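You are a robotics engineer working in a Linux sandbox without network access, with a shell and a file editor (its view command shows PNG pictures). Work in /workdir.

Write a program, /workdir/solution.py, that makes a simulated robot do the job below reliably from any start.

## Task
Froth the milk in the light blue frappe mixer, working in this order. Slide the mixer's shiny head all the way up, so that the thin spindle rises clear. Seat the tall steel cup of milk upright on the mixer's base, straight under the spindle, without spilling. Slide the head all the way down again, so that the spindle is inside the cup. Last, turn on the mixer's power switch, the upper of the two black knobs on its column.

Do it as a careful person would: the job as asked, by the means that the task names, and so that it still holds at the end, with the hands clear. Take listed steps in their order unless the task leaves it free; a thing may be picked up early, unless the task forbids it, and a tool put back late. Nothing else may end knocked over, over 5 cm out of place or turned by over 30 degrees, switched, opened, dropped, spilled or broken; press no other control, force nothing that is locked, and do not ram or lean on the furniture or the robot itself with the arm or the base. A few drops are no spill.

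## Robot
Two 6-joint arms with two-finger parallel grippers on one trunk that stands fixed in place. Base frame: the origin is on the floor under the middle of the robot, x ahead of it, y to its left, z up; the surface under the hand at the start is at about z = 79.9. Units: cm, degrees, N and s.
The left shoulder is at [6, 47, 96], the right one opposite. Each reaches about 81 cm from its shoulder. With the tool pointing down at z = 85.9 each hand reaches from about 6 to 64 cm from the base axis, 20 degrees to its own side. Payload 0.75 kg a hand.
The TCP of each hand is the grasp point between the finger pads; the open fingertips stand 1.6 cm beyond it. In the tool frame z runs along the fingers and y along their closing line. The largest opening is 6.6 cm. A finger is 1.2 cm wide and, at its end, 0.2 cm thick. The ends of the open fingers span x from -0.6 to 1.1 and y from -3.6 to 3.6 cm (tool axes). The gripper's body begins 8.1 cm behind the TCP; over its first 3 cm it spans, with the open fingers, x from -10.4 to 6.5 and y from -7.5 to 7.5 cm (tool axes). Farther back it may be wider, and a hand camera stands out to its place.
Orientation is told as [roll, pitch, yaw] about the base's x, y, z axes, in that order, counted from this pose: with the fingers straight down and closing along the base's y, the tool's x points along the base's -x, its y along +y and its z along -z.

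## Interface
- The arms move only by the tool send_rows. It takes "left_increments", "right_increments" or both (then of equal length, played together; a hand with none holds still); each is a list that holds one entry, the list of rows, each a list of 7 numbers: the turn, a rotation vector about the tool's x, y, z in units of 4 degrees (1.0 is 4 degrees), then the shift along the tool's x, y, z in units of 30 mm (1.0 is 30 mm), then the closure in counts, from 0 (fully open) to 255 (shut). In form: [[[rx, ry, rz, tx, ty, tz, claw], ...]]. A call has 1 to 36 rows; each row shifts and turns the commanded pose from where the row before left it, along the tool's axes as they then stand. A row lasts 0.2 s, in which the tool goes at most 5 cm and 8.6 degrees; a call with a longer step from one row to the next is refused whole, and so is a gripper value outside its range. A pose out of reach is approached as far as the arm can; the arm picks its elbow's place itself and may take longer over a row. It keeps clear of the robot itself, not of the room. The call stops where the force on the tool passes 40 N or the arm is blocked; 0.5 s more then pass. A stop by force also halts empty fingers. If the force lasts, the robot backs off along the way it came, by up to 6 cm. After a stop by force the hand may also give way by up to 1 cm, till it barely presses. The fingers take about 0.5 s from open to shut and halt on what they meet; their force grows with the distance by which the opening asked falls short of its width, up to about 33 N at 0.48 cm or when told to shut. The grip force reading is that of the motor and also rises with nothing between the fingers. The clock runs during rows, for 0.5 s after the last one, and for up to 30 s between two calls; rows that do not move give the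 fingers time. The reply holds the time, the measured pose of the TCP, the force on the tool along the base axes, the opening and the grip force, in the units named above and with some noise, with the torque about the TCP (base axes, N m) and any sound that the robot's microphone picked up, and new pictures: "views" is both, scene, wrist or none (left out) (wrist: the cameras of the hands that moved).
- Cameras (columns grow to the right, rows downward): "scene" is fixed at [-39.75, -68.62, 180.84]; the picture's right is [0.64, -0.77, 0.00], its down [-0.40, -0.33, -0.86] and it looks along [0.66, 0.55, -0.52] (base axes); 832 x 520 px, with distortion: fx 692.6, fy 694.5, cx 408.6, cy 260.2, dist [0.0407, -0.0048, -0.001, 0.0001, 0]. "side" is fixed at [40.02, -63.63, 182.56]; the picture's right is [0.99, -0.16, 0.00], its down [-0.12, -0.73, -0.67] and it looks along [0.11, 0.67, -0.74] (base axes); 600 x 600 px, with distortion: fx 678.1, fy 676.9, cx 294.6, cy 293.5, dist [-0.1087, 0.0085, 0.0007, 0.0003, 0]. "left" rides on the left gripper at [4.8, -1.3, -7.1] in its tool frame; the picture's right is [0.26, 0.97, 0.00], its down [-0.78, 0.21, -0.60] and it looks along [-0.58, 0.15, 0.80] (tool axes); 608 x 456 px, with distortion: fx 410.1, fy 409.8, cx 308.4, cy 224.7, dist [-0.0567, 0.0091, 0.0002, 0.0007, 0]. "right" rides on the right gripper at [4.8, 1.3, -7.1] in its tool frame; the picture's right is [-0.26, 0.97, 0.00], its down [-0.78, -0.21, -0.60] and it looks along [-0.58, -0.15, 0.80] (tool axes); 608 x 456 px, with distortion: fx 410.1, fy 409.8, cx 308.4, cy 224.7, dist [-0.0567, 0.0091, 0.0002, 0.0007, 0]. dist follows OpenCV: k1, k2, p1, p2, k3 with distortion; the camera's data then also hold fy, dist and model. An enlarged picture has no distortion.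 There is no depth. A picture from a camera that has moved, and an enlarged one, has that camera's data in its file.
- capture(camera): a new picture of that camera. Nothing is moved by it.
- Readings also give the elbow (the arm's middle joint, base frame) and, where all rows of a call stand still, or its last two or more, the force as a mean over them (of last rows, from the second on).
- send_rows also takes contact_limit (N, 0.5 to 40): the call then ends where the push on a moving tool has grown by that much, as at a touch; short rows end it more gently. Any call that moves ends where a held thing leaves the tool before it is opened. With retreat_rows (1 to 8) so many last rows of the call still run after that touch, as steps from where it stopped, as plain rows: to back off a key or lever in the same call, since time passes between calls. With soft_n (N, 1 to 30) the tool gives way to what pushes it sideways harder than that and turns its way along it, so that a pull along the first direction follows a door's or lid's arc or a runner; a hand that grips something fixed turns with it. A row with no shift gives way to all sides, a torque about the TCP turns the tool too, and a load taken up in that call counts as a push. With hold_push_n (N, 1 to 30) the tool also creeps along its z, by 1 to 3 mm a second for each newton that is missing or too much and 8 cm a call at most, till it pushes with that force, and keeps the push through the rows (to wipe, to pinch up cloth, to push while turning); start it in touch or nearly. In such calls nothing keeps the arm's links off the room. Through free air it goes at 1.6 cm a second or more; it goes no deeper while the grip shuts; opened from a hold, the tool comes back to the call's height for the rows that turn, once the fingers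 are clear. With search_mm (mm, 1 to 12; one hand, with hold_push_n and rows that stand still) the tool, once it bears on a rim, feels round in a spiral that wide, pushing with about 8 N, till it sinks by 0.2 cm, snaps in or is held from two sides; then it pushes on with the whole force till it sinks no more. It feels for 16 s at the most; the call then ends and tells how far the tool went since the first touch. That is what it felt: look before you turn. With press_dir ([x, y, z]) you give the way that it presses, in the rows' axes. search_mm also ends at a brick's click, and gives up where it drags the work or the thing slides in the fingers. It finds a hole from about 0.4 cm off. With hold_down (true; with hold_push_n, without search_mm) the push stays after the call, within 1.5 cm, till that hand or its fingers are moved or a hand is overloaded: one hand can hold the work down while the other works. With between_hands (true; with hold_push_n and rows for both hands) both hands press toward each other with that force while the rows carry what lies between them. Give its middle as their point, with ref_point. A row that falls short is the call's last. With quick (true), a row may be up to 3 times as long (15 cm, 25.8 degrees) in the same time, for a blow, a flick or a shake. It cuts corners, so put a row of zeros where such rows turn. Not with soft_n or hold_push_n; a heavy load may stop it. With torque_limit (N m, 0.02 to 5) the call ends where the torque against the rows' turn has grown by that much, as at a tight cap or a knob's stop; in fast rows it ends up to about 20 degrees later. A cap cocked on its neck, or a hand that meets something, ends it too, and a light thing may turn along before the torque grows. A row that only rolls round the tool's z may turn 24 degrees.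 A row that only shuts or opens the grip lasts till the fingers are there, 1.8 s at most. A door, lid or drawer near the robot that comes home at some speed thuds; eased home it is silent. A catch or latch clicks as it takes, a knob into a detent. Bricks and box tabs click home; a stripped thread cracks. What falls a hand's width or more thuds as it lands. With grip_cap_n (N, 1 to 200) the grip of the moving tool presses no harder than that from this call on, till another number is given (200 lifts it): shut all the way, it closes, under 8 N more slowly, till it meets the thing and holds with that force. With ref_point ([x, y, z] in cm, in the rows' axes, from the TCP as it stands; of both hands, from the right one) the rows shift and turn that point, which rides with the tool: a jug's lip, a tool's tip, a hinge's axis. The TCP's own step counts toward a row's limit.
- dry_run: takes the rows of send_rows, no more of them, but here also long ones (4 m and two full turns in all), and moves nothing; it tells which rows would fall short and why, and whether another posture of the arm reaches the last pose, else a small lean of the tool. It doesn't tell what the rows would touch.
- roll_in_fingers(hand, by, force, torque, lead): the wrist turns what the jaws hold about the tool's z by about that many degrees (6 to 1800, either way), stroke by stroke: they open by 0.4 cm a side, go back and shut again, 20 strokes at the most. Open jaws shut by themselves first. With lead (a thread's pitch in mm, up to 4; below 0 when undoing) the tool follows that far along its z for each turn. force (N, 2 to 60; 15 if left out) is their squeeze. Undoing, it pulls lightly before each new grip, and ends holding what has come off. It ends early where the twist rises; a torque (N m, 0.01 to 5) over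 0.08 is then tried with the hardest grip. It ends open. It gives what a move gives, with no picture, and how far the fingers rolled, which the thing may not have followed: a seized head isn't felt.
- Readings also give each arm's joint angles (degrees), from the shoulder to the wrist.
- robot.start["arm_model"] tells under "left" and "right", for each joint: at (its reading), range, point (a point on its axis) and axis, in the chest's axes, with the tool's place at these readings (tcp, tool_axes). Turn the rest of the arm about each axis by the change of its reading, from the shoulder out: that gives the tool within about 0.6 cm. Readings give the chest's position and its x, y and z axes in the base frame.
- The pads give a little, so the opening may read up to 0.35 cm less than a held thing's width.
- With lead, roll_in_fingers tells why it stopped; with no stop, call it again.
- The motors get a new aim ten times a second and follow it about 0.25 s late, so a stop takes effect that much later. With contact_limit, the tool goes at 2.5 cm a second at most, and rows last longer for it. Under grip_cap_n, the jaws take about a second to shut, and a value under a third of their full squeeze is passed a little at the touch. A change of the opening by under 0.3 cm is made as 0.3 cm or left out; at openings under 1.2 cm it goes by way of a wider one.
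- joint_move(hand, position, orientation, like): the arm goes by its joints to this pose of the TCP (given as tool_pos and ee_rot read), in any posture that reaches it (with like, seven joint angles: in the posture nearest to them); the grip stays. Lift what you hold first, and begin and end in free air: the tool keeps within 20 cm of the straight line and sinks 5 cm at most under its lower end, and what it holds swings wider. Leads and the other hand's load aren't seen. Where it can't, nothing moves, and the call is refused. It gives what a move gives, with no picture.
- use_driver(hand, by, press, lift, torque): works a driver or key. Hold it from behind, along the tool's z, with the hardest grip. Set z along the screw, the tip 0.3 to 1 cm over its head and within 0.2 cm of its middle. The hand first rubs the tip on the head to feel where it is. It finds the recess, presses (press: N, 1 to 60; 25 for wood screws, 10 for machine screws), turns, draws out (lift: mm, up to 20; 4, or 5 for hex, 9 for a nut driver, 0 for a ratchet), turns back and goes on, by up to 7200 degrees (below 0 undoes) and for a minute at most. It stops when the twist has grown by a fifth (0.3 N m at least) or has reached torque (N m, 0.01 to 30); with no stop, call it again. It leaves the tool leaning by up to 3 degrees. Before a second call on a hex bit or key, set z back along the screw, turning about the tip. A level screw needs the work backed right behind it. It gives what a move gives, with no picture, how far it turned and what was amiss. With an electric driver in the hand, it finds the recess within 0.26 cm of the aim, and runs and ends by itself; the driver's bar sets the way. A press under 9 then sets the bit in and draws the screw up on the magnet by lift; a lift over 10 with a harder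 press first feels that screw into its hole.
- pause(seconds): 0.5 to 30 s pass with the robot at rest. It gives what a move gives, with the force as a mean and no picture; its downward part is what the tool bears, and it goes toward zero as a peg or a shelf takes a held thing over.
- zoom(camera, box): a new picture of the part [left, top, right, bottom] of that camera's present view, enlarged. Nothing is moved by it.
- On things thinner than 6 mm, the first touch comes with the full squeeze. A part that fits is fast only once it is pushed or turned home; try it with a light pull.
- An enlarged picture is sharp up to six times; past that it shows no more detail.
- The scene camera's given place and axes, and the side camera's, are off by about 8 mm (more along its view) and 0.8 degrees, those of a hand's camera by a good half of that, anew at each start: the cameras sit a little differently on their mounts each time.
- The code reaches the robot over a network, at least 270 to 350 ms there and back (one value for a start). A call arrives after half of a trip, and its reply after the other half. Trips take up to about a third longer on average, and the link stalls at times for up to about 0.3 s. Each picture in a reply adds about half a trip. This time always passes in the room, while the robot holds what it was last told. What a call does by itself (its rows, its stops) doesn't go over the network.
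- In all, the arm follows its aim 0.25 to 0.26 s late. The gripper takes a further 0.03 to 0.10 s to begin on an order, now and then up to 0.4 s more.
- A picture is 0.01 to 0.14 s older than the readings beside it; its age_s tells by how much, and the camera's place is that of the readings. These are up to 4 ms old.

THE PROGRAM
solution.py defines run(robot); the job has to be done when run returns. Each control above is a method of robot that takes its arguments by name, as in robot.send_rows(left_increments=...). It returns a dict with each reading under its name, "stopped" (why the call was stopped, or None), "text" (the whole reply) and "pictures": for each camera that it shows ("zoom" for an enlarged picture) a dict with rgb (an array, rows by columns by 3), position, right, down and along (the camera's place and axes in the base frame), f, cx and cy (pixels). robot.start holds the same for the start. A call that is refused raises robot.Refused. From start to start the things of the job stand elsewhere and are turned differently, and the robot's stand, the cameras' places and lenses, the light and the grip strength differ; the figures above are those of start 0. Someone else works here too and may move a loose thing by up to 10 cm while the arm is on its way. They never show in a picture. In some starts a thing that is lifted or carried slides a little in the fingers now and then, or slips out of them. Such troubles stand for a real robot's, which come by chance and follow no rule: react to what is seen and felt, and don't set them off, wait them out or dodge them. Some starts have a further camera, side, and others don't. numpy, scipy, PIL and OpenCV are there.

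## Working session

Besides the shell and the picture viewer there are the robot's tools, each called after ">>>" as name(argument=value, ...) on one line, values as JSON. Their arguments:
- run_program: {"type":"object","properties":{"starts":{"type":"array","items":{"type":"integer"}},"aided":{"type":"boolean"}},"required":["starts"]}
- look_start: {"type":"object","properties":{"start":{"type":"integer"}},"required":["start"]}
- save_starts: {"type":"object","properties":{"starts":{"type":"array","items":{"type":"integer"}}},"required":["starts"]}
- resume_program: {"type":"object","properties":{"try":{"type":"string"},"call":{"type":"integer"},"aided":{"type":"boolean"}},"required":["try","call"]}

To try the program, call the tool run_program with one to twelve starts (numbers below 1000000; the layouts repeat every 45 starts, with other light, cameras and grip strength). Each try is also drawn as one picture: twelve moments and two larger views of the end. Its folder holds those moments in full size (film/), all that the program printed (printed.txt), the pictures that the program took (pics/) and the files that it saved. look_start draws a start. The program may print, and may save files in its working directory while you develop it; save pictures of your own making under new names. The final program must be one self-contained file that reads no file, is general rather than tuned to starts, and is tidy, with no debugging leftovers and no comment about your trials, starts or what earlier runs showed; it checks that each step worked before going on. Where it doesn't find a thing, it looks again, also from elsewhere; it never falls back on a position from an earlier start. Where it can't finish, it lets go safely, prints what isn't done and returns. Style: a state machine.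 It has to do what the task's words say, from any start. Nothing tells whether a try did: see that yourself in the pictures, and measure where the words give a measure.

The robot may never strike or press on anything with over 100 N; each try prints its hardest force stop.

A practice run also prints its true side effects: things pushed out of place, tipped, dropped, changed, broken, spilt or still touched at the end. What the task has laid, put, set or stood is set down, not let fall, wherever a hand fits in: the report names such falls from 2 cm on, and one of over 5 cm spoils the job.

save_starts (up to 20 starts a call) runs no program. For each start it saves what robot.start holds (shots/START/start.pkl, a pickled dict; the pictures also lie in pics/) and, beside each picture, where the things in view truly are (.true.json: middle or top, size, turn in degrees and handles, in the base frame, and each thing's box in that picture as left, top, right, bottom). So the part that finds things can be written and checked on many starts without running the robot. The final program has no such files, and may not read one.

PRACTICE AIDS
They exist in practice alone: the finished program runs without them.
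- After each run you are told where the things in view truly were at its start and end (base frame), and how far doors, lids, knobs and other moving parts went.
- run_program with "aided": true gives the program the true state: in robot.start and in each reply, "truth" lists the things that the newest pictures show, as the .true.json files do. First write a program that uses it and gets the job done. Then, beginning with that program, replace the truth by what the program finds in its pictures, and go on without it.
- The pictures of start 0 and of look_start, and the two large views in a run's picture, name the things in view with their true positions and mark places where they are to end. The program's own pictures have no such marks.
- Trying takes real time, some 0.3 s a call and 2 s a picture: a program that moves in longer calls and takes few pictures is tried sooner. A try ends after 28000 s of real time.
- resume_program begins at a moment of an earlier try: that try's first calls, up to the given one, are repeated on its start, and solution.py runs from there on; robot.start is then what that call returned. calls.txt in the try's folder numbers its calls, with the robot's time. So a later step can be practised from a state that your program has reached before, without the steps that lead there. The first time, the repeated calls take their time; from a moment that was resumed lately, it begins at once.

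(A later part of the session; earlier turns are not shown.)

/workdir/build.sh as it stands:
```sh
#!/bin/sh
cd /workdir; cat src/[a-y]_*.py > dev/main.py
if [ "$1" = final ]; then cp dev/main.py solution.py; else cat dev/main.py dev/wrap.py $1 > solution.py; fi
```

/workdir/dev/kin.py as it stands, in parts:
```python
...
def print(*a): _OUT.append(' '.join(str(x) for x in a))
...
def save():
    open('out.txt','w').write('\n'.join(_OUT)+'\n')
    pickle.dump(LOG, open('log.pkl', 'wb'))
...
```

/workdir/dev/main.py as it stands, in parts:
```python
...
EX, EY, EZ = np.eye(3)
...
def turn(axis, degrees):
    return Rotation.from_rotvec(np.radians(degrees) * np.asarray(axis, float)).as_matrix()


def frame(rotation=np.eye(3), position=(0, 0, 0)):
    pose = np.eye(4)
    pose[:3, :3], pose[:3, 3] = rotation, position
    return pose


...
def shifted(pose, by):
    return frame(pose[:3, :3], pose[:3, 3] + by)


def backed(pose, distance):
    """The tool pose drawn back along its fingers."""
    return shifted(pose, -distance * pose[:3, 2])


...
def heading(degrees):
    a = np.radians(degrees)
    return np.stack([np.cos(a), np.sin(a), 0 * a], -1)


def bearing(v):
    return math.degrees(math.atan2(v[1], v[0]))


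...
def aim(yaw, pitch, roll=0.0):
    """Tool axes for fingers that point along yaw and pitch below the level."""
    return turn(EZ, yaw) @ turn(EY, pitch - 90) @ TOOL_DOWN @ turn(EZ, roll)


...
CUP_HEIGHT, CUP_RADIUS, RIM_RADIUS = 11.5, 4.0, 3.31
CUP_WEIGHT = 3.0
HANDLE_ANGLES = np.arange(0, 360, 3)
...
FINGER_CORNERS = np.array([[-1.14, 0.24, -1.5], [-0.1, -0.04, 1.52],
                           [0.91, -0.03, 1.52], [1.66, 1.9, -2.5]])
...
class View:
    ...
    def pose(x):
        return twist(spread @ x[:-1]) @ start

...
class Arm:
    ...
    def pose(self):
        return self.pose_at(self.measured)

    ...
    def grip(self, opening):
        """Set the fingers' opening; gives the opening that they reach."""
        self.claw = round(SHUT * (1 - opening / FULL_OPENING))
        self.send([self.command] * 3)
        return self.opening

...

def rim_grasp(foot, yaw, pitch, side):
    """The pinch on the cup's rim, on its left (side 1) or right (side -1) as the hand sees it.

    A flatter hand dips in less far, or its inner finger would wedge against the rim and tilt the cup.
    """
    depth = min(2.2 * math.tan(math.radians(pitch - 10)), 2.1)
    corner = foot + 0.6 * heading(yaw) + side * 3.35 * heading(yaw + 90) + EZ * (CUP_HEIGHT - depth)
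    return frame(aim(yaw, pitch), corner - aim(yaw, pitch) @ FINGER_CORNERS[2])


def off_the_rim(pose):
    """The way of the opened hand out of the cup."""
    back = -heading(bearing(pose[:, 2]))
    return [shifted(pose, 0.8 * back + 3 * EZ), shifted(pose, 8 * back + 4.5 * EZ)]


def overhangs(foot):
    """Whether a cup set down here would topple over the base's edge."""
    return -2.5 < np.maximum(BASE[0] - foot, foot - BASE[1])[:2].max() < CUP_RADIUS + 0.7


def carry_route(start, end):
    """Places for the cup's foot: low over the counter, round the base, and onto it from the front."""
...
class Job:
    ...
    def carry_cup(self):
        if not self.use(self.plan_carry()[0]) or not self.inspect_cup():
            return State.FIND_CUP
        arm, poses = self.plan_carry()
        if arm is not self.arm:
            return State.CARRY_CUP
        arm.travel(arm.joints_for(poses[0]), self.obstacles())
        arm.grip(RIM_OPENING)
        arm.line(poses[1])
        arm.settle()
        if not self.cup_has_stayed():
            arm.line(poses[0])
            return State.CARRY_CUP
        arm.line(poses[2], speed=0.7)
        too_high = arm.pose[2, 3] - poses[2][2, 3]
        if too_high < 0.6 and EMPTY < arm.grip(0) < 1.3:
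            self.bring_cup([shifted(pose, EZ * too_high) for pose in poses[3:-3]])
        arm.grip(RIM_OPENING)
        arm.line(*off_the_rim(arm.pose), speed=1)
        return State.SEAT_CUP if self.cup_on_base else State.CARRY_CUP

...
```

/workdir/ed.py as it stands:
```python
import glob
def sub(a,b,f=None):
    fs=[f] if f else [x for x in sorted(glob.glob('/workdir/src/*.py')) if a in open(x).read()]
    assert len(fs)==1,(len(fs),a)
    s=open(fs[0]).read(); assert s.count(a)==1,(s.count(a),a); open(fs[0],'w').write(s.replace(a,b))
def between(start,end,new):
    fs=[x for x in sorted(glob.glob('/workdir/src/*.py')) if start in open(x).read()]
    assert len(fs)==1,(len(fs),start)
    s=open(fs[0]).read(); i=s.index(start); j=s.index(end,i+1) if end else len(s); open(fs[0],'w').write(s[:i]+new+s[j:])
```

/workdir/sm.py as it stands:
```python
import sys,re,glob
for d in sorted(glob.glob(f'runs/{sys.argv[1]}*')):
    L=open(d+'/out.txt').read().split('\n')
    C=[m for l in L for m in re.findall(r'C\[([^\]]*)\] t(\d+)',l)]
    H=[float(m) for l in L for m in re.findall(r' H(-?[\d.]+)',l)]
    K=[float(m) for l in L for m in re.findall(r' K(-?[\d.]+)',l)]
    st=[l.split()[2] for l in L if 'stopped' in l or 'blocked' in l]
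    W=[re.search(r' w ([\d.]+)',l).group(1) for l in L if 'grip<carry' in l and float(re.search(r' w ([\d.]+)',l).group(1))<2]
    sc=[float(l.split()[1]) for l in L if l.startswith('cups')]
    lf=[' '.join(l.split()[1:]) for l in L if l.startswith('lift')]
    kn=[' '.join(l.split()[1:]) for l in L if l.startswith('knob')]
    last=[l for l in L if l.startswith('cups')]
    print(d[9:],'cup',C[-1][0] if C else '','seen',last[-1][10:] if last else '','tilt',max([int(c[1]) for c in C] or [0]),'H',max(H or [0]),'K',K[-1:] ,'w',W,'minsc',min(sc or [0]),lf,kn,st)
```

```bash
cd /workdir && for s in 2016 2022; do echo == $s; awk '{printf "%s:%s%s ", $1, $2, substr($4,1,1); if (NF>4) printf "[%s] ", $0}' runs/048_start$s/calls.txt; echo; done; python3 - <<'E'
from PIL import Image
a=[Image.open(f'/workdir/runs/048_start{s}/film.png').crop((0,0,1280,600)) for s in (2016,2022)]
M=Image.new('RGB',(1280,1200)); M.paste(a[0],(0,0)); M.paste(a[1],(0,600)); M.save('/tmp/two.png')
E
```

```text
== 2016
1:0.2c 2:0.9c 3:1.5c 4:5.8c 5:9.6s 6:9.9c 7:13.9s 8:14.3c 9:18.4s 10:18.7c 11:21.5s 12:21.9c 13:26.1s 14:27.7s 15:29.8s 16:32.1s 17:33.8s 18:36.7s 19:39.1s 20:41.6s 21:43.9s 22:46.2s 23:48.7s 24:51.2s 25:53.9s 26:56.4s 27:58.3s 28:60.0s 29:62.8s 30:69.6s 31:71.3s 32:71.6c 33:76.8s 34:78.5s 35:80.6s 36:82.9s 37:84.5s 38:87.0s 39:89.5s 40:91.8s 41:93.9s 42:95.7s 43:97.4s 44:100.0s 45:107.0s 46:108.7s 47:109.0c 48:109.8z 49:111.4z 50:112.2z 51:112.9z 52:113.7z 53:115.0z 54:119.9s 55:123.2s 56:123.5c 57:127.0s 58:127.3c 59:132.0s 60:132.4c 61:135.5s 62:136.0c 63:139.2s 64:139.6c 65:143.7s 66:145.5s 67:147.9s 68:148.3c 69:151.4s 70:153.1s 71:153.4c 72:155.6s 73:155.9c 74:161.0s 75:161.3c 76:163.5s 77:165.2s 78:165.6c 79:169.3s 80:171.0s 81:171.4c 82:173.6s 83:175.3s 84:177.0s 85:180.8s 86:184.6s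 87:186.4s 88:186.7c 89:192.8s 90:194.5s 91:196.9s 92:198.6s 93:202.8s 94:204.6s 95:207.3s 96:213.7s 97:216.0s 98:216.3c 99:224.4s 100:232.6s 101:234.1s 102:235.8s 103:237.8s 104:239.5s 105:241.8s 106:243.5s 107:246.0s 108:248.3s 109:250.6s 110:252.8s 111:255.4s 112:258.1s 113:261.1s 114:264.2s 115:266.1s 116:267.8s 117:269.4s 118:271.9s 119:275.3s 120:277.0s 121:277.4c 122:279.5s 123:279.9c 124:282.7s 125:283.1c 126:285.4s 127:294.1s 128:295.9s 129:298.4s 130:300.0s 131:301.7s 132:303.4s 133:305.1s 134:306.7s 135:309.8s 136:311.4s 137:313.1s 138:316.9s 139:318.6s 140:320.3s 141:321.4s 142:323.1s 143:325.7s 144:333.3s 145:335.0s 146:335.3c 147:337.5s 148:345.4s 149:347.9s 150:349.5s 151:351.2s 152:352.8s 153:355.9s 154:357.6s 155:359.3s 156:362.7s 157:364.4s 158:365.8s 159:368.9s 160:376.2s 161:377.8s 162:378.3c 163:385.2s 164:401.0p 
== 2022
1:0.3c 2:1.0c 3:1.6c 4:2.6c 5:6.3s 6:6.7c 7:10.5s 8:10.9c 9:15.0s 10:15.3c 11:18.2s 12:18.6c 13:23.0s 14:24.7s 15:26.8s 16:28.9s 17:30.6s 18:33.1s 19:35.7s 20:38.0s 21:40.3s 22:42.6s 23:45.0s 24:47.2s 25:49.7s 26:52.2s 27:54.5s 28:56.3s 29:58.4s 30:60.9s 31:67.7s 32:69.8s 33:70.1c 34:75.1s 35:76.8s 36:78.9s 37:81.0s 38:82.7s 39:84.9s 40:87.2s 41:89.3s 42:91.0s 43:92.7s 44:95.1s 45:100.2s 46:101.9s 47:102.3c 48:103.2z 49:104.5z 50:108.7s 51:113.1s 52:113.5c 53:117.0s 54:117.3c 55:121.8s 56:122.1c 57:125.1s 58:125.5c 59:129.6s 60:130.0c 61:134.5s 62:136.1s 63:138.8s 64:140.5s 65:140.9c 66:143.9s 67:145.6s 68:146.0c 69:148.2s 70:148.8c 71:152.2s 72:152.6c 73:156.8s 74:157.2c 75:159.6s 76:161.3s 77:163.8s 78:167.5s 79:173.2s 80:177.3s 81:177.7c 82:181.6s 83:183.5s 84:186.0s 85:187.7s 86:188.0c 87:190.9s 88:192.5s 89:193.0c 90:195.2s 91:196.9s 92:197.2c 93:201.1s 94:202.7s 95:203.1c 96:205.6s 97:207.3s 98:207.7c 99:211.3s 100:213.0s 101:213.4c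 102:215.6s 103:217.3s 104:219.0s 105:222.7s 106:226.5s 107:228.2s 108:228.6c 109:235.1s 110:236.8s 111:239.1s 112:240.8s 113:242.5s 114:245.8s 115:247.5s 116:249.2s 117:251.1s 118:252.8s 119:255.4s 120:261.2s 121:262.9s 122:263.3c 123:269.1s 124:270.8s 125:272.8s 126:274.9s 127:276.6s 128:278.9s 129:281.2s 130:283.5s 131:285.8s 132:288.1s 133:290.6s 134:293.1s 135:295.4s 136:297.1s 137:298.8s 138:301.3s 139:305.1s 140:306.7s 141:307.1c 142:309.3s 143:309.6c 144:312.8s 145:313.2c 146:315.4s 147:324.0s 148:325.5s 149:327.8s 150:331.0s 151:332.7s 152:334.4s 153:337.7s 154:339.4s 155:341.1s 156:344.0s 157:352.4s 158:355.8s 159:357.5s 160:357.9c 161:360.0s 162:369.9s 163:372.3s 164:374.8s 165:376.5s 166:379.3s 167:380.9s 168:382.0s 169:383.7s 170:385.4s 171:388.4s 172:397.8s 173:401.2s 174:402.9s 175:403.3c 176:405.7s 177:415.7s 178:418.2s 179:420.7s 180:423.5s 181:425.2s 182:426.8s 183:430.9s 184:432.6s 185:434.7s 186:437.6s 187:447.0s 188:451.9s 189:453.5s 190:453.9c 191:462.7s 192:478.5p 
```

View /tmp/two.png

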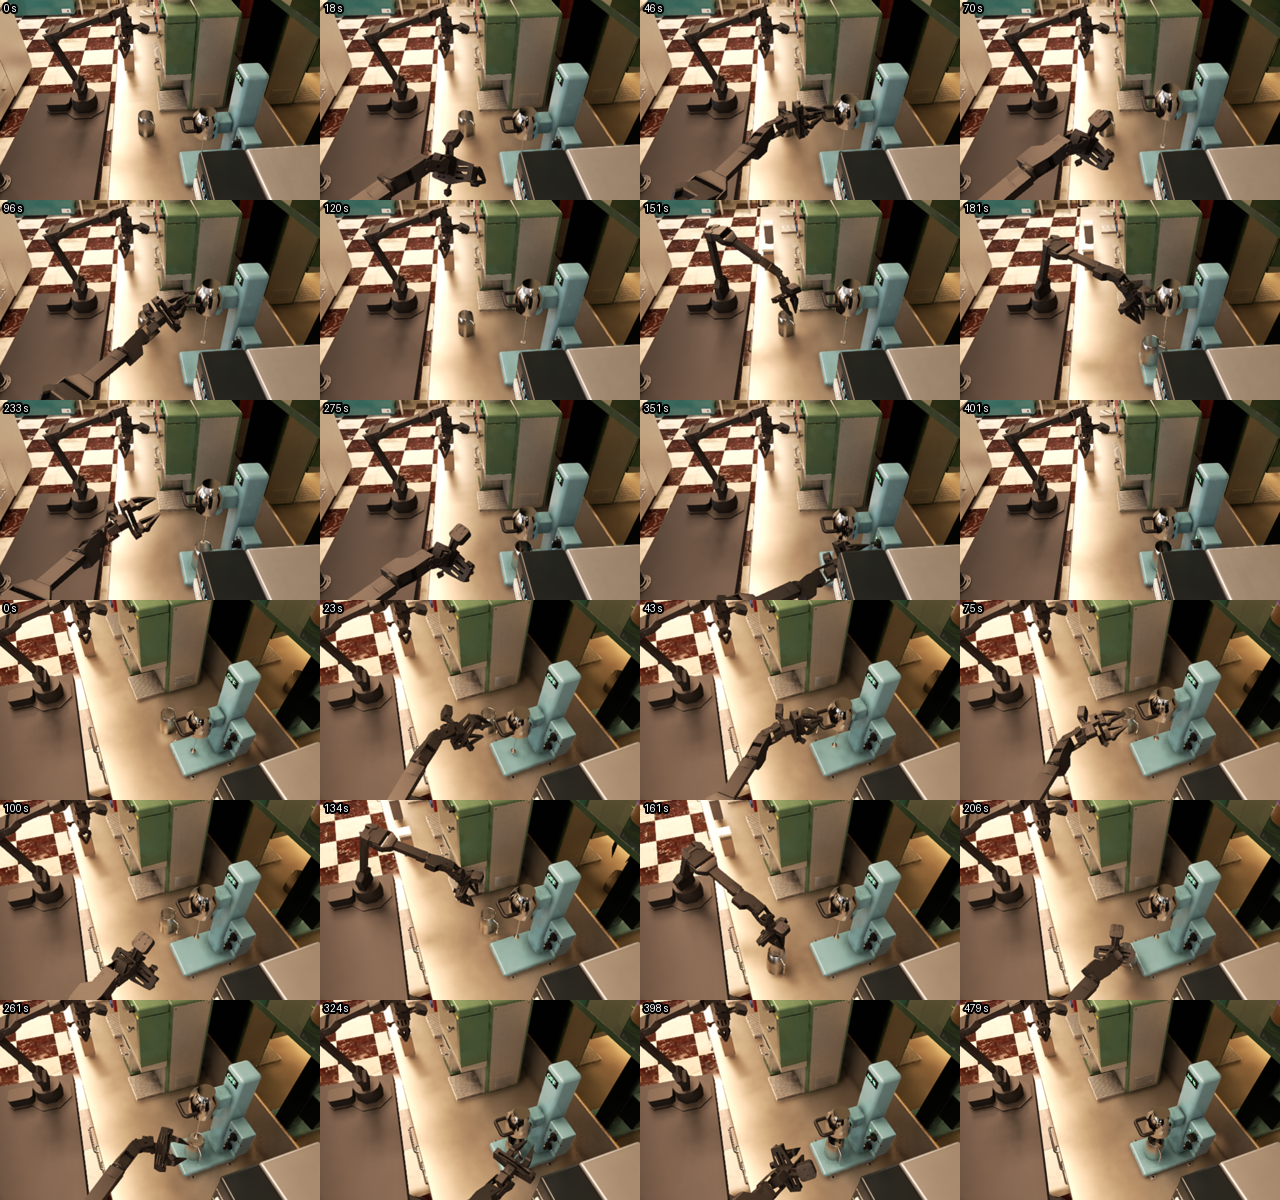

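```bash
cd /workdir && ./build.sh
```

```text
(no output)
```

>>> run_program(starts=[2016,2022], aided=true)

```text
start 2016: the program ran to its end; ended at 349 s after 141 calls; force stops 0; side effects: none; picture: runs/049_start2016/film.png
truly, at the start (base frame, cm): mixer head middle [61.9, 4.8, 107.3], slid to 12.0 (shut 0.0, open 12.0); tall mixer cup middle [39.3, 27.5, 86.2], turned 125.0 degrees; mixer cup stand top [60.9, 4.7, 83.5], turned -88.0 degrees; power switch of the frappe mixer middle [70.1, -4.5, 106.0], turned to 0.0 degrees (shut 0.0, open 90.0); juicer cover middle [47.7, 60.1, 117.9], turned to 0.0 degrees (shut 0.0, open 95.0); sparkling water key middle [51.8, -38.6, 115.0], slid to -0.0 (shut 0.0, open 0.4); power switch of the orange juicer middle [47.4, 46.3, 132.5], turned to 90.0 degrees (shut 0.0, open 90.0); juicer start key middle [47.8, 57.3, 132.5], slid to -0.0 (shut 0.0, open 0.4); still water key middle [51.5, -28.6, 115.0], slid to -0.0 (shut 0.0, open 0.4); right squeezing drum middle [57.9, 53.7, 119.5], turned to -0.0 degrees (shut 0.0, open 360.0); power switch of the cream whipper middle [54.1, -69.0, 100.5], turned to 90.0 degrees (shut 0.0, open 90.0); peel drawer middle [53.8, 70.5, 88.9], slid to 0.0 (shut 0.0, open 11.0); cream well lid middle [62.7, -75.3, 122.0], turned to -0.0 degrees (shut 0.0, open 88.0)
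truly, at the end (base frame, cm): mixer head middle [61.9, 4.8, 107.3], slid to 12.0 (shut 0.0, open 12.0); tall mixer cup middle [62.4, 3.8, 89.2], turned 146.0 degrees; mixer cup stand top [60.9, 4.7, 83.5], turned -88.0 degrees; power switch of the frappe mixer middle [70.1, -4.5, 106.0], turned to 90.0 degrees (shut 0.0, open 90.0); juicer cover middle [47.7, 60.1, 117.9], turned to 0.0 degrees (shut 0.0, open 95.0); sparkling water key middle [51.8, -38.6, 115.0], slid to -0.0 (shut 0.0, open 0.4); power switch of the orange juicer middle [47.4, 46.3, 132.5], turned to 90.0 degrees (shut 0.0, open 90.0); juicer start key middle [47.8, 57.3, 132.5], slid to -0.0 (shut 0.0, open 0.4); still water key middle [51.5, -28.6, 115.0], slid to -0.0 (shut 0.0, open 0.4); right squeezing drum middle [57.9, 53.7, 119.5], turned to -0.0 degrees (shut 0.0, open 360.0); power switch of the cream whipper middle [54.1, -69.0, 100.5], turned to 90.0 degrees (shut 0.0, open 90.0); peel drawer middle [53.8, 70.5, 88.9], slid to 0.0 (shut 0.0, open 11.0); cream well lid middle [62.7, -75.3, 122.0], turned to -0.0 degrees (shut 0.0, open 88.0)
truly, parts that move: mixer head slides from 0 (shut) to 120 (open) mm: 120 at the start, -0 to 120 on the way, 120 at the end; power switch of the frappe mixer turns from 0 (shut) to 90 (open) degrees: 0 at the start, 0 to 90 on the way, 90 at the end; juicer cover turns from 0 (shut) to 95 (open) degrees: 0 at the start, 0 to 0 on the way, 0 at the end; sparkling water key slides from 0 (shut) to 4 (open) mm: -0 at the start, -0 to -0 on the way, -0 at the end; power switch of the orange juicer turns from 0 (shut) to 90 (open) degrees: 90 at the start, 90 to 90 on the way, 90 at the end; juicer start key slides from 0 (shut) to 4 (open) mm: -0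 at the start, -0 to -0 on the way, -0 at the end; still water key slides from 0 (shut) to 4 (open) mm: -0 at the start, -0 to -0 on the way, -0 at the end; right squeezing drum turns from 0 (shut) to 360 (open) degrees: -0 at the start, -0 to -0 on the way, -0 at the end
Done: the cup is seated, the head is down and the power is on.
[1, 2, 1, 1, 2, 1, 2, 1, 0] stops 0

start 2022: the program ran to its end; ended at 328 s after 160 calls; force stops 0; side effects: mixer cup tipped; spilled 98 ml or g; mixer cup was dropped, not set down; something was spilt; picture: runs/049_start2022/film.png
truly, at the start (base frame, cm): mixer head middle [66.0, -4.3, 106.6], slid to 12.0 (shut 0.0, open 12.0); tall mixer cup middle [59.5, 11.9, 85.5], turned 115.0 degrees; mixer cup stand top [65.0, -4.3, 82.8], turned -86.0 degrees; power switch of the frappe mixer middle [74.5, -13.2, 105.3], turned to 0.0 degrees (shut 0.0, open 90.0); juicer cover middle [49.6, 50.4, 117.2], turned to 0.0 degrees (shut 0.0, open 95.0); juicer start key middle [49.7, 47.7, 131.8], slid to -0.0 (shut 0.0, open 0.4); power switch of the orange juicer middle [49.8, 36.7, 131.8], turned to 90.0 degrees (shut 0.0, open 90.0); sparkling water key middle [57.6, -48.0, 114.3], slid to -0.0 (shut 0.0, open 0.4); still water key middle [56.9, -38.0, 114.3], slid to -0.0 (shut 0.0, open 0.4); right squeezing drum middle [60.0, 44.4, 118.8], turned to -0.0 degrees (shut 0.0, open 360.0); left squeezing drum middle [59.0, 58.4, 118.8], turned to -0.0 degrees (shut 0.0, open 360.0); peel drawer middle [55.2, 61.1, 88.2], slid to 0.0 (shut 0.0, open 11.0); white-lidded ginseng canister middle [28.9, 79.3, 88.0], turned -86.0 degrees
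truly, at the end (base frame, cm): mixer head middle [66.0, -4.3, 118.6], slid to 0.0 (shut 0.0, open 12.0); tall mixer cup middle [48.6, -13.5, 82.9], turned 86.0 degrees; mixer cup stand top [65.0, -4.3, 82.8], turned -86.0 degrees; power switch of the frappe mixer middle [74.5, -13.2, 105.3], turned to 0.0 degrees (shut 0.0, open 90.0); juicer cover middle [49.6, 50.4, 117.2], turned to 0.0 degrees (shut 0.0, open 95.0); juicer start key middle [49.7, 47.7, 131.8], slid to -0.0 (shut 0.0, open 0.4); power switch of the orange juicer middle [49.8, 36.7, 131.8], turned to 90.0 degrees (shut 0.0, open 90.0); sparkling water key middle [57.6, -48.0, 114.3], slid to -0.0 (shut 0.0, open 0.4); still water key middle [56.9, -38.0, 114.3], slid to -0.0 (shut 0.0, open 0.4); right squeezing drum middle [60.0, 44.4, 118.8], turned to -0.0 degrees (shut 0.0, open 360.0); left squeezing drum middle [59.0, 58.4, 118.8], turned to -0.0 degrees (shut 0.0, open 360.0); peel drawer middle [55.2, 61.1, 88.2], slid to 0.0 (shut 0.0, open 11.0); white-lidded ginseng canister middle [28.9, 79.3, 88.0], turned -86.0 degrees
truly, parts that move: mixer head slides from 0 (shut) to 120 (open) mm: 120 at the start, -0 to 120 on the way, 0 at the end; power switch of the frappe mixer turns from 0 (shut) to 90 (open) degrees: 0 at the start, 0 to 0 on the way, 0 at the end; juicer cover turns from 0 (shut) to 95 (open) degrees: 0 at the start, 0 to 0 on the way, 0 at the end; juicer start key slides from 0 (shut) to 4 (open) mm: -0 at the start, -0 to -0 on the way, -0 at the end; power switch of the orange juicer turns from 0 (shut) to 90 (open) degrees: 90 at the start, 90 to 90 on the way, 90 at the end; sparkling water key slides from 0 (shut) to 4 (open) mm: -0 at the start, -0 to -0 on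 the way, -0 at the end; still water key slides from 0 (shut) to 4 (open) mm: -0 at the start, -0 to -0 on the way, -0 at the end; right squeezing drum turns from 0 (shut) to 360 (open) degrees: -0 at the start, -0 to -0 on the way, -0 at the end
Could not find the cup: the cup is not to be seen. Not done: find the cup, put the cup on the base, seat the cup under the spindle, lower the head, turn on the power, let the milk froth.
[1, 2, 2, 3, 1, 0, 0, 0, 0] stops 1
```

```bash
cd /workdir && ./build.sh final; python3 sm.py 049; awk '/== FIND_MIXER/,/-> FIND_CUP/' runs/049_start2022/out.txt | sed -E 's/ C\[[^]]*\] t[0-9]+ h-?[0-9]+//; s/ K0.0//; s/<slide_head//; s/ w [0-9.]+//' | cut -c1-135
```

```text
start2016 cup 0.1 0. -0.  seen [0.04 -0.03 0. ] tilt 9 H 12.0 K [90.0] w ['0.39'] minsc 0.35 ['0.65 10.70', '0.63 12.00', '0.62 -0.05'] ['192 0', '172 90'] []
start2022 cup -16.8 -6.3 -5.6 seen [17.76 -6.16 0. ] tilt 90 H 12.0 K [0.0] w ['0.41', '0.69', '0.42'] minsc 0.23 ['0.51 11.50', '0.56 12.10'] [] ['line<bring_cup']
== FIND_MIXER -> RAISE_HEAD
22.4 r travel [-15. -1. 27.6] e [-0. -0.2 0.1] F [-10 -15 -5] q [53 18 76 -52 43 -22] H0.0
22.4 r learn_lag<travel [-15. -1. 27.6] e [-0. -0.2 0.1] F [-10 -15 -5] q [53 18 76 -52 43 -22] H0.0
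24.1 r grip [-15. -0.8 27.6] e [-0. -0.1 0.1] F [-10 -16 -7] q [54 19 76 -53 43 -22] H0.0
26.2 r line [-11.4 -0. 25.7] e [0.1 0.1 0.1] F [-13 -15 -4] q [51 25 70 -51 40 -24] H0.0
28.3 r line [-9. 0.5 24.4] e [-0.1 0.1 0.3] F [-15 -16 -4] q [49 30 64 -49 40 -27] H0.0
30.0 r grip [-8.9 0.5 24.1] e [-0. 0.1 0. ] F [-6 -5 2] q [49 30 64 -49 40 -27] H0.0
32.6 r pull_bar [-9.1 0.5 24.3] e [-0.2 0. -2.2] F [-1 -9 -24] q [51 31 65 -62 42 -17] H0.1
35.1 r pull_bar [-9.1 0.5 25.6] e [-0.2 0.1 -1.6] F [1 -3 -24] q [53 32 67 -75 45 -7] H1.4
37.4 r pull_bar [-9.1 0.6 27. ] e [-0.2 0.2 -1. ] F [7 4 -21] q [53 32 68 -84 46 1] H2.9
39.7 r pull_bar [-9.1 0.5 28.1] e [-0.2 0.1 -1.3] F [9 12 -20] q [54 32 70 -94 47 9] H4.0
42.0 r pull_bar [-9.1 0.6 29.4] e [-0.3 0.1 -1.1] F [2 8 -20] q [53 32 71 -102 48 15] H5.3
44.3 r pull_bar [-9. 0.6 30.6] e [-0.2 -0. -1.1] F [-9 -6 -25] q [53 32 72 -111 49 22] H6.6
46.6 r pull_bar [-9. 0.6 31.9] e [-0.1 0. -1.2] F [2 5 -21] q [52 32 73 -120 50 28] H7.9
49.2 r pull_bar [-8.9 0.6 33.4] e [-0. 0. -0.9] F [4 10 -20] q [51 32 75 -131 51 35] H9.3
51.7 r pull_bar [-8.7 0.6 35. ] e [0.1 -0.1 -0.8] F [6 7 -20] q [48 32 76 -144 51 44] H10.9
53.8 r pull_bar [-8.4 0.7 35.7] e [0.3 -0. -1.7] F [-9 -5 -38] q [47 32 76 -151 50 47] H11.4
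55.4 r relax [-8.4 0.7 35.6] e [0. -0. -0.] F [5 5 -2] q [47 32 76 -151 50 47] H11.4
57.5 r grip [-8.4 0.7 35.6] e [0. -0. -0.] F [3 3 2] q [47 32 76 -151 50 47] H11.4
60.0 r line [-14.1 -1.4 32.5] e [0.2 -0.1 0.2] F [13 14 -3] q [50 25 95 -151 62 50] H11.4
67.0 r travel<look_at [-24.5 -12.1 30.1] e [-0.1 0.1 0.1] F [-9 -10 -9] q [41 -8 97 -6 46 7] H11.4
67.0 r learn_lag<travel [-24.5 -12.1 30.1] e [-0.1 0.1 0.1] F [-9 -10 -9] q [41 -8 97 -6 46 7] H11.4
69.1 r grip<look_at [-24.6 -12. 30.1] e [-0.1 0.1 0.1] F [-9 -10 -9] q [42 -8 97 -6 46 7] H11.4
look 5 r 5 dq [-0.1 0.1 0. -0.9 1.4 2.5] off [0.07 0.01 0.17]
lift 0.51 11.50
== RAISE_HEAD -> RAISE_HEAD
74.4 r travel [-15.5 -0.1 33.7] e [0.2 -0.3 -0.1] F [-8 -14 -1] q [59 24 84 -116 59 27] H11.4
74.4 r learn_lag<travel [-15.5 -0.1 33.7] e [0.2 -0.3 -0.1] F [-8 -14 -1] q [59 24 84 -116 59 27] H11.4
76.0 r grip [-15.5 -0.1 33.7] e [0.2 -0.2 -0.1] F [-8 -15 -1] q [59 24 84 -117 60 27] H11.4
78.1 r line [-11.8 0.4 34.7] e [0. 0.1 -0.1] F [-13 -16 -3] q [55 28 75 -116 54 24] H11.4
80.2 r line [-9. 0.4 35.4] e [-0.1 0.1 -0. ] F [-15 -17 -3] q [53 32 68 -114 51 21] H11.4
82.1 r grip [-9. 0.5 35.4] e [-0.1 0.1 -0. ] F [-16 -17 0] q [53 32 67 -114 50 21] H11.4
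84.2 r pull_bar [-9. 0.5 35.6] e [-0. 0. -1.6] F [-4 -4 -14] q [52 32 69 -120 51 25] H11.6
86.5 r pull_bar [-8.9 0.5 36. ] e [0.1 0. -1.6] F [-5 -2 -18] q [51 32 71 -127 51 31] H12.0
88.6 r pull_bar [-8.9 0.4 36. ] e [0.1 0. -1.2] F [7 7 -14] q [51 32 72 -132 52 34] H12.0
90.3 r relax [-8.9 0.4 36. ] e [0.1 0. -0.1] F [7 9 0] q [51 32 72 -132 52 34] H12.0
92.3 r grip [-8.9 0.4 36. ] e [0.1 0. -0. ] F [-1 0 0] q [51 32 72 -132 51 34] H12.0
94.8 r line [-15.1 -0.5 33.4] e [0.2 -0.1 0. ] F [13 16 -2] q [56 25 90 -133 62 39] H12.0
99.9 r travel<look_at [-24.4 -12.2 30.4] e [0. 0. 0.1] F [-10 -8 -9] q [41 -8 97 -6 46 7] H12.0
99.9 r learn_lag<travel [-24.4 -12.2 30.4] e [0. 0. 0.1] F [-10 -8 -9] q [41 -8 97 -6 46 7] H12.0
101.6 r grip<look_at [-24.4 -12.2 30.4] e [0. -0. 0.] F [-8 -8 -9] q [41 -8 97 -6 47 6] H12.0
look 6 r 6 dq [-0.1 0.1 0. -0.9 1.4 2.5] off [0.04 -0.02 0.18]
lift 0.56 12.10
== RAISE_HEAD -> FIND_CUP
```

```bash
cd /workdir && awk '/FIND_CUP -> CARRY_CUP/,/-> SEAT_CUP/' runs/049_start2022/out.txt | grep -vE "travel|look |handle|<look_at" | sed -E 's/ K0.0//; s/ H12.0//; s/<(carry|bring)_cup//' | cut -c1-230
```

```text
== FIND_CUP -> CARRY_CUP
cups 0.78 [-5. 18.15 -3. ]
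136.3 l grip [-8.8 25.2 13.1] e [0.2 -0.1 0.4] F [-2 0 3] w 2.8 q [-28 22 86 -5 41 8] C[-4.9 18.1 -3. ] t0 h-69
139.0 l line [-3.3 21.1 11.4] e [-0.1 0.1 0.3] F [-23 14 -4] w 2.8 q [-28 37 63 -3 49 6] C[-4.9 18.1 -3. ] t0 h-69
140.7 l settle [-3. 20.9 11.4] e [0.2 -0.1 0.2] F [7 -2 7] w 2.8 q [-28 37 63 -3 47 7] C[-4.9 18.1 -3. ] t0 h-69
142.3 l settle [-3.2 21. 11.1] e [-0.1 0. -0.1] F [6 -3 4] w 2.8 q [-28 37 64 -3 48 7] C[-4.9 18.1 -3. ] t0 h-69
cups 0.64 [-5.1 18.25 -3. ]
145.7 l line [-2.7 20.5 8.2] e [-0.2 -0.1 0.1] F [-12 7 2] w 2.8 q [-28 40 64 -4 45 8] C[-4.9 18.1 -3. ] t0 h-69
147.3 l grip [-2.6 20.6 8.2] e [-0. 0. 0.1] F [-7 5 4] w 0.41 q [-28 40 64 -3 45 8] C[-4.6 17.4 -2.6] t4 h-59
held 0.76 -0.05
150.1 l line [-2.9 20.4 9.2] e [-0.3 -0.1 -0.5] F [-4 2 -12] w 0.35 q [-29 40 62 -3 48 7] C[-4.9 16.9 -1.3] t10 h-56
151.8 l settle [-2.6 20.6 9.7] e [-0. 0.1 0. ] F [6 -4 -9] w 0.35 q [-28 40 62 -4 48 7] C[-4.6 17.1 -0.8] t10 h-56
held 0.74 0.15
155.6 l line [-11.5 17.3 10. ] e [0.3 0.2 0.3] F [21 -14 -3] w 0.35 q [-36 28 81 -4 39 9] C[-13.9 14.1 -0.5] t10 h-64
157.3 l settle [-11.8 17. 9.9] e [-0. -0.1 0.1] F [20 -14 -4] w 0.35 q [-36 28 81 -4 39 8] C[-14.2 13.8 -0.6] t10 h-64
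held 0.74 0.10
162.0 l line [-21.8 6.3 9.6] e [-0. -0. -0.1] F [-14 18 -6] w 0.35 q [-50 31 77 -4 41 7] C[-25. 4. -0.8] t10 h-78
held 0.72 0.10
164.8 l line<set_down [-21.9 6.1 8.6] e [-0.1 -0.1 0.3] F [4 -4 4] w 0.35 q [-51 32 78 -4 39 7] C[-25. 3.8 -1.8] t10 h-78
166.5 l line<set_down [-21.9 6.1 8.2] e [-0. -0.2 0.2] F [1 0 4] w 0.35 q [-51 32 78 -4 38 8] C[-25. 3.8 -2.2] t10 h-78
168.2 l relax<set_down [-21.8 6.1 8.2] e [0.1 0. 0. ] F [3 -3 -1] w 0.35 q [-51 32 78 -3 38 7] C[-24.9 3.8 -2.2] t10 h-78
169.9 l grip [-21.9 6.1 8.2] e [-0. -0.1 -0. ] F [-1 1 -4] w 2.86 q [-51 32 78 -3 38 7] C[-25.5 3.7 -3. ] t0 h-83
173.6 l line [-26.3 12.5 13.1] e [-0.1 -0.3 0.4] F [12 -16 0] w 2.86 q [-51 15 97 -3 36 7] C[-25.5 3.7 -3. ] t0 h-83
== CARRY_CUP -> CARRY_CUP
cups 0.75 [-25.75 3.63 -3. ]
189.6 r grip [-30.6 -3.3 13. ] e [0.1 -0.1 0.1] F [10 11 -1] w 2.8 q [43 7 111 43 35 -70] C[-25.5 3.7 -3. ] t0 h-83
192.0 r line [-29. 3.7 11.4] e [0.2 -0.2 0. ] F [-9 -12 -1] w 2.8 q [49 18 98 38 33 -60] C[-25.5 3.7 -3. ] t0 h-83
193.8 r settle [-29. 4. 11.5] e [0.1 0.1 0.1] F [-4 -8 3] w 2.8 q [49 18 98 38 32 -60] C[-25.5 3.7 -3. ] t0 h-83
195.5 r settle [-29.2 4. 11.4] e [-0.1 0.1 0. ] F [3 3 4] w 2.8 q [49 18 98 39 32 -61] C[-25.5 3.7 -3. ] t0 h-83
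cups 0.79 [-25.63 3.65 -3. ]
198.8 r line [-29. 4.5 8.3] e [-0. -0.1 -0.1] F [1 0 6] w 2.8 q [49 22 99 43 29 -65] C[-25.5 3.7 -3. ] t0 h-83
200.5 r grip [-29.1 4.6 8.3] e [-0.1 -0.1 -0.1] F [-4 -4 5] w 0.69 q [50 22 99 43 29 -65] C[-25.5 3.7 -2.8] t3 h-83
held 0.69 0.00
203.0 r line [-29.2 4.6 9.2] e [-0.2 -0.1 -0.5] F [1 2 -12] w 0.48 q [50 21 98 40 31 -62] C[-25.1 5.2 -2.1] t14 h-71
204.7 r settle [-29. 4.8 9.8] e [-0. 0.1 0.1] F [-1 1 -11] w 0.48 q [49 21 97 40 32 -62] C[-24.9 5.5 -1.5] t14 h-71
held 0.77 0.60
209.0 r line [-17.5 0.2 10.6] e [-0.1 -0.1 0.3] F [-11 -8 -2] w 0.48 q [39 27 85 32 34 -50] C[-13.4 -0.3 -0.6] t14 h-87
held 0.79 0.65
211.7 r line [-17.3 0.1 12.8] e [0.1 -0.1 -0.1] F [0 1 -12] w 0.48 q [39 26 82 29 37 -46] C[-13.2 -0.4 1.5] t14 h-87
held 0.79 0.70
215.6 r line<set_down [-17.3 0.2 9.4] e [0. -0.1 0.4] F [1 1 3] w 0.48 q [39 28 86 34 32 -51] C[-13.2 -0.2 -2. ] t15 h-87
217.5 r line<set_down [-17.3 0.3 9. ] e [0.1 -0. 0.5] F [3 2 3] w 0.48 q [39 29 86 35 31 -52] C[-13.2 -0.2 -2.2] t15 h-87
219.2 r relax<set_down [-17.4 0.1 8.8] e [-0.1 -0.2 -0.2] F [-7 -5 -6] w 0.48 q [39 29 86 34 32 -52] C[-13.4 -0.4 -2.5] t14 h-87
220.9 r grip [-17.4 0.1 8.8] e [-0.1 -0.1 -0.2] F [-6 -4 -4] w 2.79 q [39 29 86 34 32 -52] C[-13.1 0.3 -2.6] t8 h-84
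224.6 r line [-21. -7. 13.4] e [0. -0. 0.1] F [13 10 -3] w 2.77 q [34 13 101 38 35 -59] C[-13.3 0.7 -3. ] t0 h-78
== CARRY_CUP -> CARRY_CUP
cups 0.74 [-13.58 0.55 -3. ]
235.1 r grip [-21.6 -1.7 12.9] e [0.1 -0. -0. ] F [8 9 -5] w 2.77 q [47 16 98 -6 25 7] C[-13.3 0.7 -3. ] t0 h-78
237.5 r line [-16.1 2.8 11.4] e [-0.1 -0.1 -0. ] F [-14 -14 -2] w 2.77 q [47 30 79 -4 30 5] C[-13.3 0.7 -3. ] t0 h-78
cups 0.71 [-13.41 0.55 -3. ]
240.8 r line [-15.3 3.4 8.8] e [0.1 0. 0.4] F [-6 -5 3] w 2.77 q [47 33 78 -4 26 5] C[-13.3 0.7 -3. ] t0 h-78
242.5 r grip [-15.2 3.3 8.8] e [0.2 -0. 0.4] F [-4 -5 4] w 0.42 q [47 33 78 -5 26 6] C[-12.8 0.8 -2.8] t3 h-72
held 0.74 -0.05
245.1 r line [-15.3 3.2 9.8] e [0.2 -0.2 -0.4] F [0 -1 -13] w 0.41 q [47 33 77 -4 29 6] C[-12.9 0.5 -1.8] t4 h-72
246.8 r settle [-15.5 3.5 10.2] e [-0. 0.1 0. ] F [0 -2 -13] w 0.41 q [47 33 76 -4 30 5] C[-13. 0.7 -1.2] t4 h-72
held 0.76 -0.10
249.4 r line [-16.4 1.5 10.2] e [-0.1 0.2 -0. ] F [16 17 -5] w 0.41 q [46 29 83 -4 27 5] C[-13.9 -1.2 -1.3] t4 h-72
held 0.76 -0.10
252.0 r line [-16.4 1.3 12.7] e [-0.1 0.1 -0.2] F [0 0 -12] w 0.41 q [46 27 81 -4 31 5] C[-13.9 -1.4 1.2] t4 h-73
held 0.78 -0.10
255.7 r line [-9. -0.8 13.5] e [0. 0. 0.] F [4 4 1] w 0.0 q [38 35 65 9 38 -15] C[-16.8 -6.3 -5.6] t90 h-98 stopped in row 9 (right hand): the held thing left the tool; the commanded pose is now the measured one
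257.4 r relax<set_down [-9. -0.7 13.7] e [-0. 0.1 0.2] F [-14 -9 -6] w 0.0 q [38 35 65 9 38 -15] C[-16.8 -6.3 -5.6] t90 h-98
259.1 r grip [-9. -0.7 13.7] e [-0. 0.1 0.2] F [0 1 0] w 2.8 q [38 35 65 10 38 -16] C[-16.8 -6.3 -5.6] t90 h-98
262.7 r line [-14.7 -6.2 18. ] e [0.2 -0. -0.2] F [16 13 2] w 2.8 q [36 18 86 13 35 -19] C[-16.8 -6.3 -5.6] t90 h-98
== CARRY_CUP -> SEAT_CUP
```

```bash
cd /workdir && echo "runs with a carry:" $(grep -lE "<bring_cup|<carry_cup" runs/*/out.txt | wc -l); grep -H "left the tool" runs/*/out.txt | sed -E 's/ K0.0//; s/ H1[12].[0-9]//; s/ e \[[^]]*\]//; s/ q \[[^]]*\]//; s/; the commanded.*//; s/runs\///; s/\/out.txt//' | cut -c1-200; echo; echo "max tilt per run > 25:"; for f in runs/*/out.txt; do m=$(grep -oE "\] t[0-9]+" $f | cut -c4- | sort -n | tail -1); [ "${m:-0}" -gt 25 ] && echo $f $m; done
```

```text
runs with a carry: 80
025_start3:166.3 r line<bring_cup [-3.3 -6.5 13.6] F [-10 -7 -4] w 0.0 C[-14.5 3.6 -5.6] t90 h88 stopped in row 10 (right hand): the held thing left the tool
028_start390:182.0 r line<bring_cup [-2.7 -7.4 12.2] F [-10 -5 -4] w 0.0 C[-12. -6. -1.8] t74 h142 stopped in row 11 (right hand): the held thing left the tool
032_start58:89.5 r line<bring_cup [-14. 11.2 10.7] F [1 0 1] w 0.0 C[-15.9 18.1 -3. ] t0 h172 stopped in row 12 (right hand): the held thing left the tool
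049_start2022:255.7 r line<bring_cup [-9. -0.8 13.5] F [4 4 1] w 0.0 C[-16.8 -6.3 -5.6] t90 h-98 stopped in row 9 (right hand): the held thing left the tool

max tilt per run > 25:
runs/020_start1/out.txt 26
runs/025_start3/out.txt 90
runs/028_start390/out.txt 74
runs/049_start2022/out.txt 90
```

```bash
cd /workdir && cat > sl.py <<'E'
import re,glob,numpy as np
n=0; D=[]
for f in sorted(glob.glob('runs/0[2-4]*/out.txt')):
    cur=None; out=[]
    for l in open(f):
        m=re.match(r'([\d.]+) (\w) (\S+) \[([^\]]*)\] e \[([^\]]*)\].* w ([\d.]+) .*C\[([^\]]*)\] t(\d+)',l)
        if not m: continue
        tag=m[3]; p=np.array(m[4].split(),float); c=np.array(m[7].split(),float); w=float(m[6]); t=int(m[8])
        if tag.startswith('grip<carry') and w<2: cur=[]; out.append(cur); D.append(float(m[5].split()[2]))
        elif tag.startswith('grip'): cur=None
        if cur is not None and ('bring' in tag or 'carry' in tag) and not tag.startswith('settle'): cur.append((round(p[2]-c[2]-3.35*np.sin(np.radians(t)),1),w,t))
    for c in out:
        n+=1; h=[x[0] for x in c]
        if max(h)-h[0]>0.55: print(f[5:-8],' '.join('%.1f/%.2f/%d'%(x[0]-h[0],x[1],x[2]) for x in c))
print(n,'carries; too_high pct',np.percentile(D,[10,50,90,100]))
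E
python3 sl.py
```

```text
020_start4 0.0/0.50/1 -0.6/0.43/7 1.8/0.25/0 1.6/0.25/1 1.6/0.25/1
025_start3 0.0/0.54/5 -0.1/0.54/5 -0.2/0.54/5 -0.2/0.54/5 5.0/0.00/90
027_start22 0.0/0.67/1 -0.4/0.64/4 1.5/0.26/7
027_start22 0.0/0.48/4 -0.4/0.45/7 -0.4/0.45/7 1.4/0.26/3
028_start206 0.0/0.34/4 0.1/0.34/3 0.9/0.25/3
028_start390 0.0/0.63/1 1.5/0.42/4 1.5/0.42/4 2.1/0.38/4 0.0/0.00/74
032_start58 0.0/0.56/3 -0.1/0.53/4 2.5/0.00/0
034_start1002 0.0/0.49/4 0.0/0.49/4 1.2/0.28/5
042_start514 0.0/0.45/13 0.5/0.45/10 0.6/0.45/10 0.9/0.45/9 0.7/0.45/10 0.8/0.45/10
049_start2022 0.0/0.42/3 0.0/0.41/4 -0.1/0.41/4 -0.1/0.41/4 4.4/0.00/90
132 carries; too_high pct [-0.1   0.15  0.4   0.5 ]
```

```bash
cd /workdir && cp -r src dev/src_v3 && python3 - <<'E'
from ed import *
between('def rim_grasp(','def overhangs(','''def rim_grasp(foot, yaw, pitch, side):
    """The pinch on the cup's tapered wall, on its left (side 1) or right (side -1) as the hand sees it.

    It is deep, so that a cup that slides down onto its support still has a finger in it.
    A flatter hand dips in less far, or its inner finger would wedge against the rim and tilt the cup.
    """
    span = np.interp(pitch, (37, 50), (2.2, 3.2))
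    depth = min(span * math.tan(math.radians(pitch - 10)), 3.6)
    lean = turn(heading(yaw), side * CUP_TAPER)
    rim = foot + side * 3.05 * heading(yaw + 90) + EZ * CUP_HEIGHT
    corner = rim + lean @ (0.7 * (span - 1.3) * heading(yaw) - depth * EZ)
    axes = lean @ aim(yaw, pitch)
    return frame(axes, corner - axes @ FINGER_CORNERS[2])


def off_the_rim(pose):
    """The way of the opened hand out of the cup."""
    above = shifted(backed(pose, 4), 1.2 * EZ)
    return [above, shifted(above, 1.5 * EZ - 5.5 * heading(bearing(pose[:, 2])))]


''')
sub("CUP_WEIGHT = 3.0","CUP_TAPER, CUP_WEIGHT = 8.0, 3.0")
sub("EMPTY < arm.grip(0) < 1.3","EMPTY < arm.grip(0) < 1.6")
E
./build.sh; python3 sim.py "list(range(45))" v | sed -E 's/^M\[[^]]*\] y-?[0-9]+ //; s/cup \[[^]]*\] //; s/ [0-9]+s \[\]//' | cut -c1-100 | tr '\n' ';'
```

```text
0 h288 r53 q2 58 ;1 h231 l53 q2 58 ;2 h33 l57r53 q2 57 ;3 h120 l45r53 q2 47 ;4 h21 l57r49 q2 58 ;5 h324 l37r49 q2 49 ;6 h84 l49 q2 58 1s ['look_at<measure_knob 0.5 at 1/17 ob3 [ -1. -13.  27.]'] ;7 h351 l53r53 q2 69 ;8 h21 l49 q2 53 ;9 h249 l57r49 q2 53 ;10 h342 l41r49 q2 49 ;11 h186 l57r53 q2 69 ;12 h177 l37r53 q2 49 ;13 h201 r49 q2 55 ;14 h57 l57r49 q2 57 ;15 h117 l49 q2 52 ;16 h108 l57r49 q2 58 ;17 h54 r49 q2 57 ;18 h309 l57 q2 65 ;19 h72 l49r53 q2 58 ;20 h81 r49 q2 52 ;21 h195 l49r49 q2 55 ;22 h306 l53 q2 57 ;23 h0 l57r53 q2 63 ;24 h207 l49 q2 56 1s ['look_at<measure_knob 0.5 at 1/17 ob3 [ -1. -13.  27.]'] ;25 h165 r49 q2 51 ;26 h336 l57r49 q2 57 ;27 h135 l57r45 q2 54 ;28 h9 l57r53 q2 66 ;29 h87 l49 q2 60 ;30 h216 l53r49 q2 53 ;31 h354 r49 q2 47 ;32 h291 l37r53 q2 71 ;33 h249 l53 q2 88 ;34 h108 l57r53 q2 63 ;35 h153 l49r53 q2 56 ;36 h303 l53 q2 61 ;37 h228 l45r53 q2 48 ;38 h183 l57r49 q2 56 ;39 h18 r53 q2 57 ;40 h0 l53 q2 53 ;41 h351 l41r49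 q2 48 ;42 h291 l57r49 q2 53 ;43 h117 l57r53 q2 68 ;44 h174 r49 q2 55 ;45 of 45;
```

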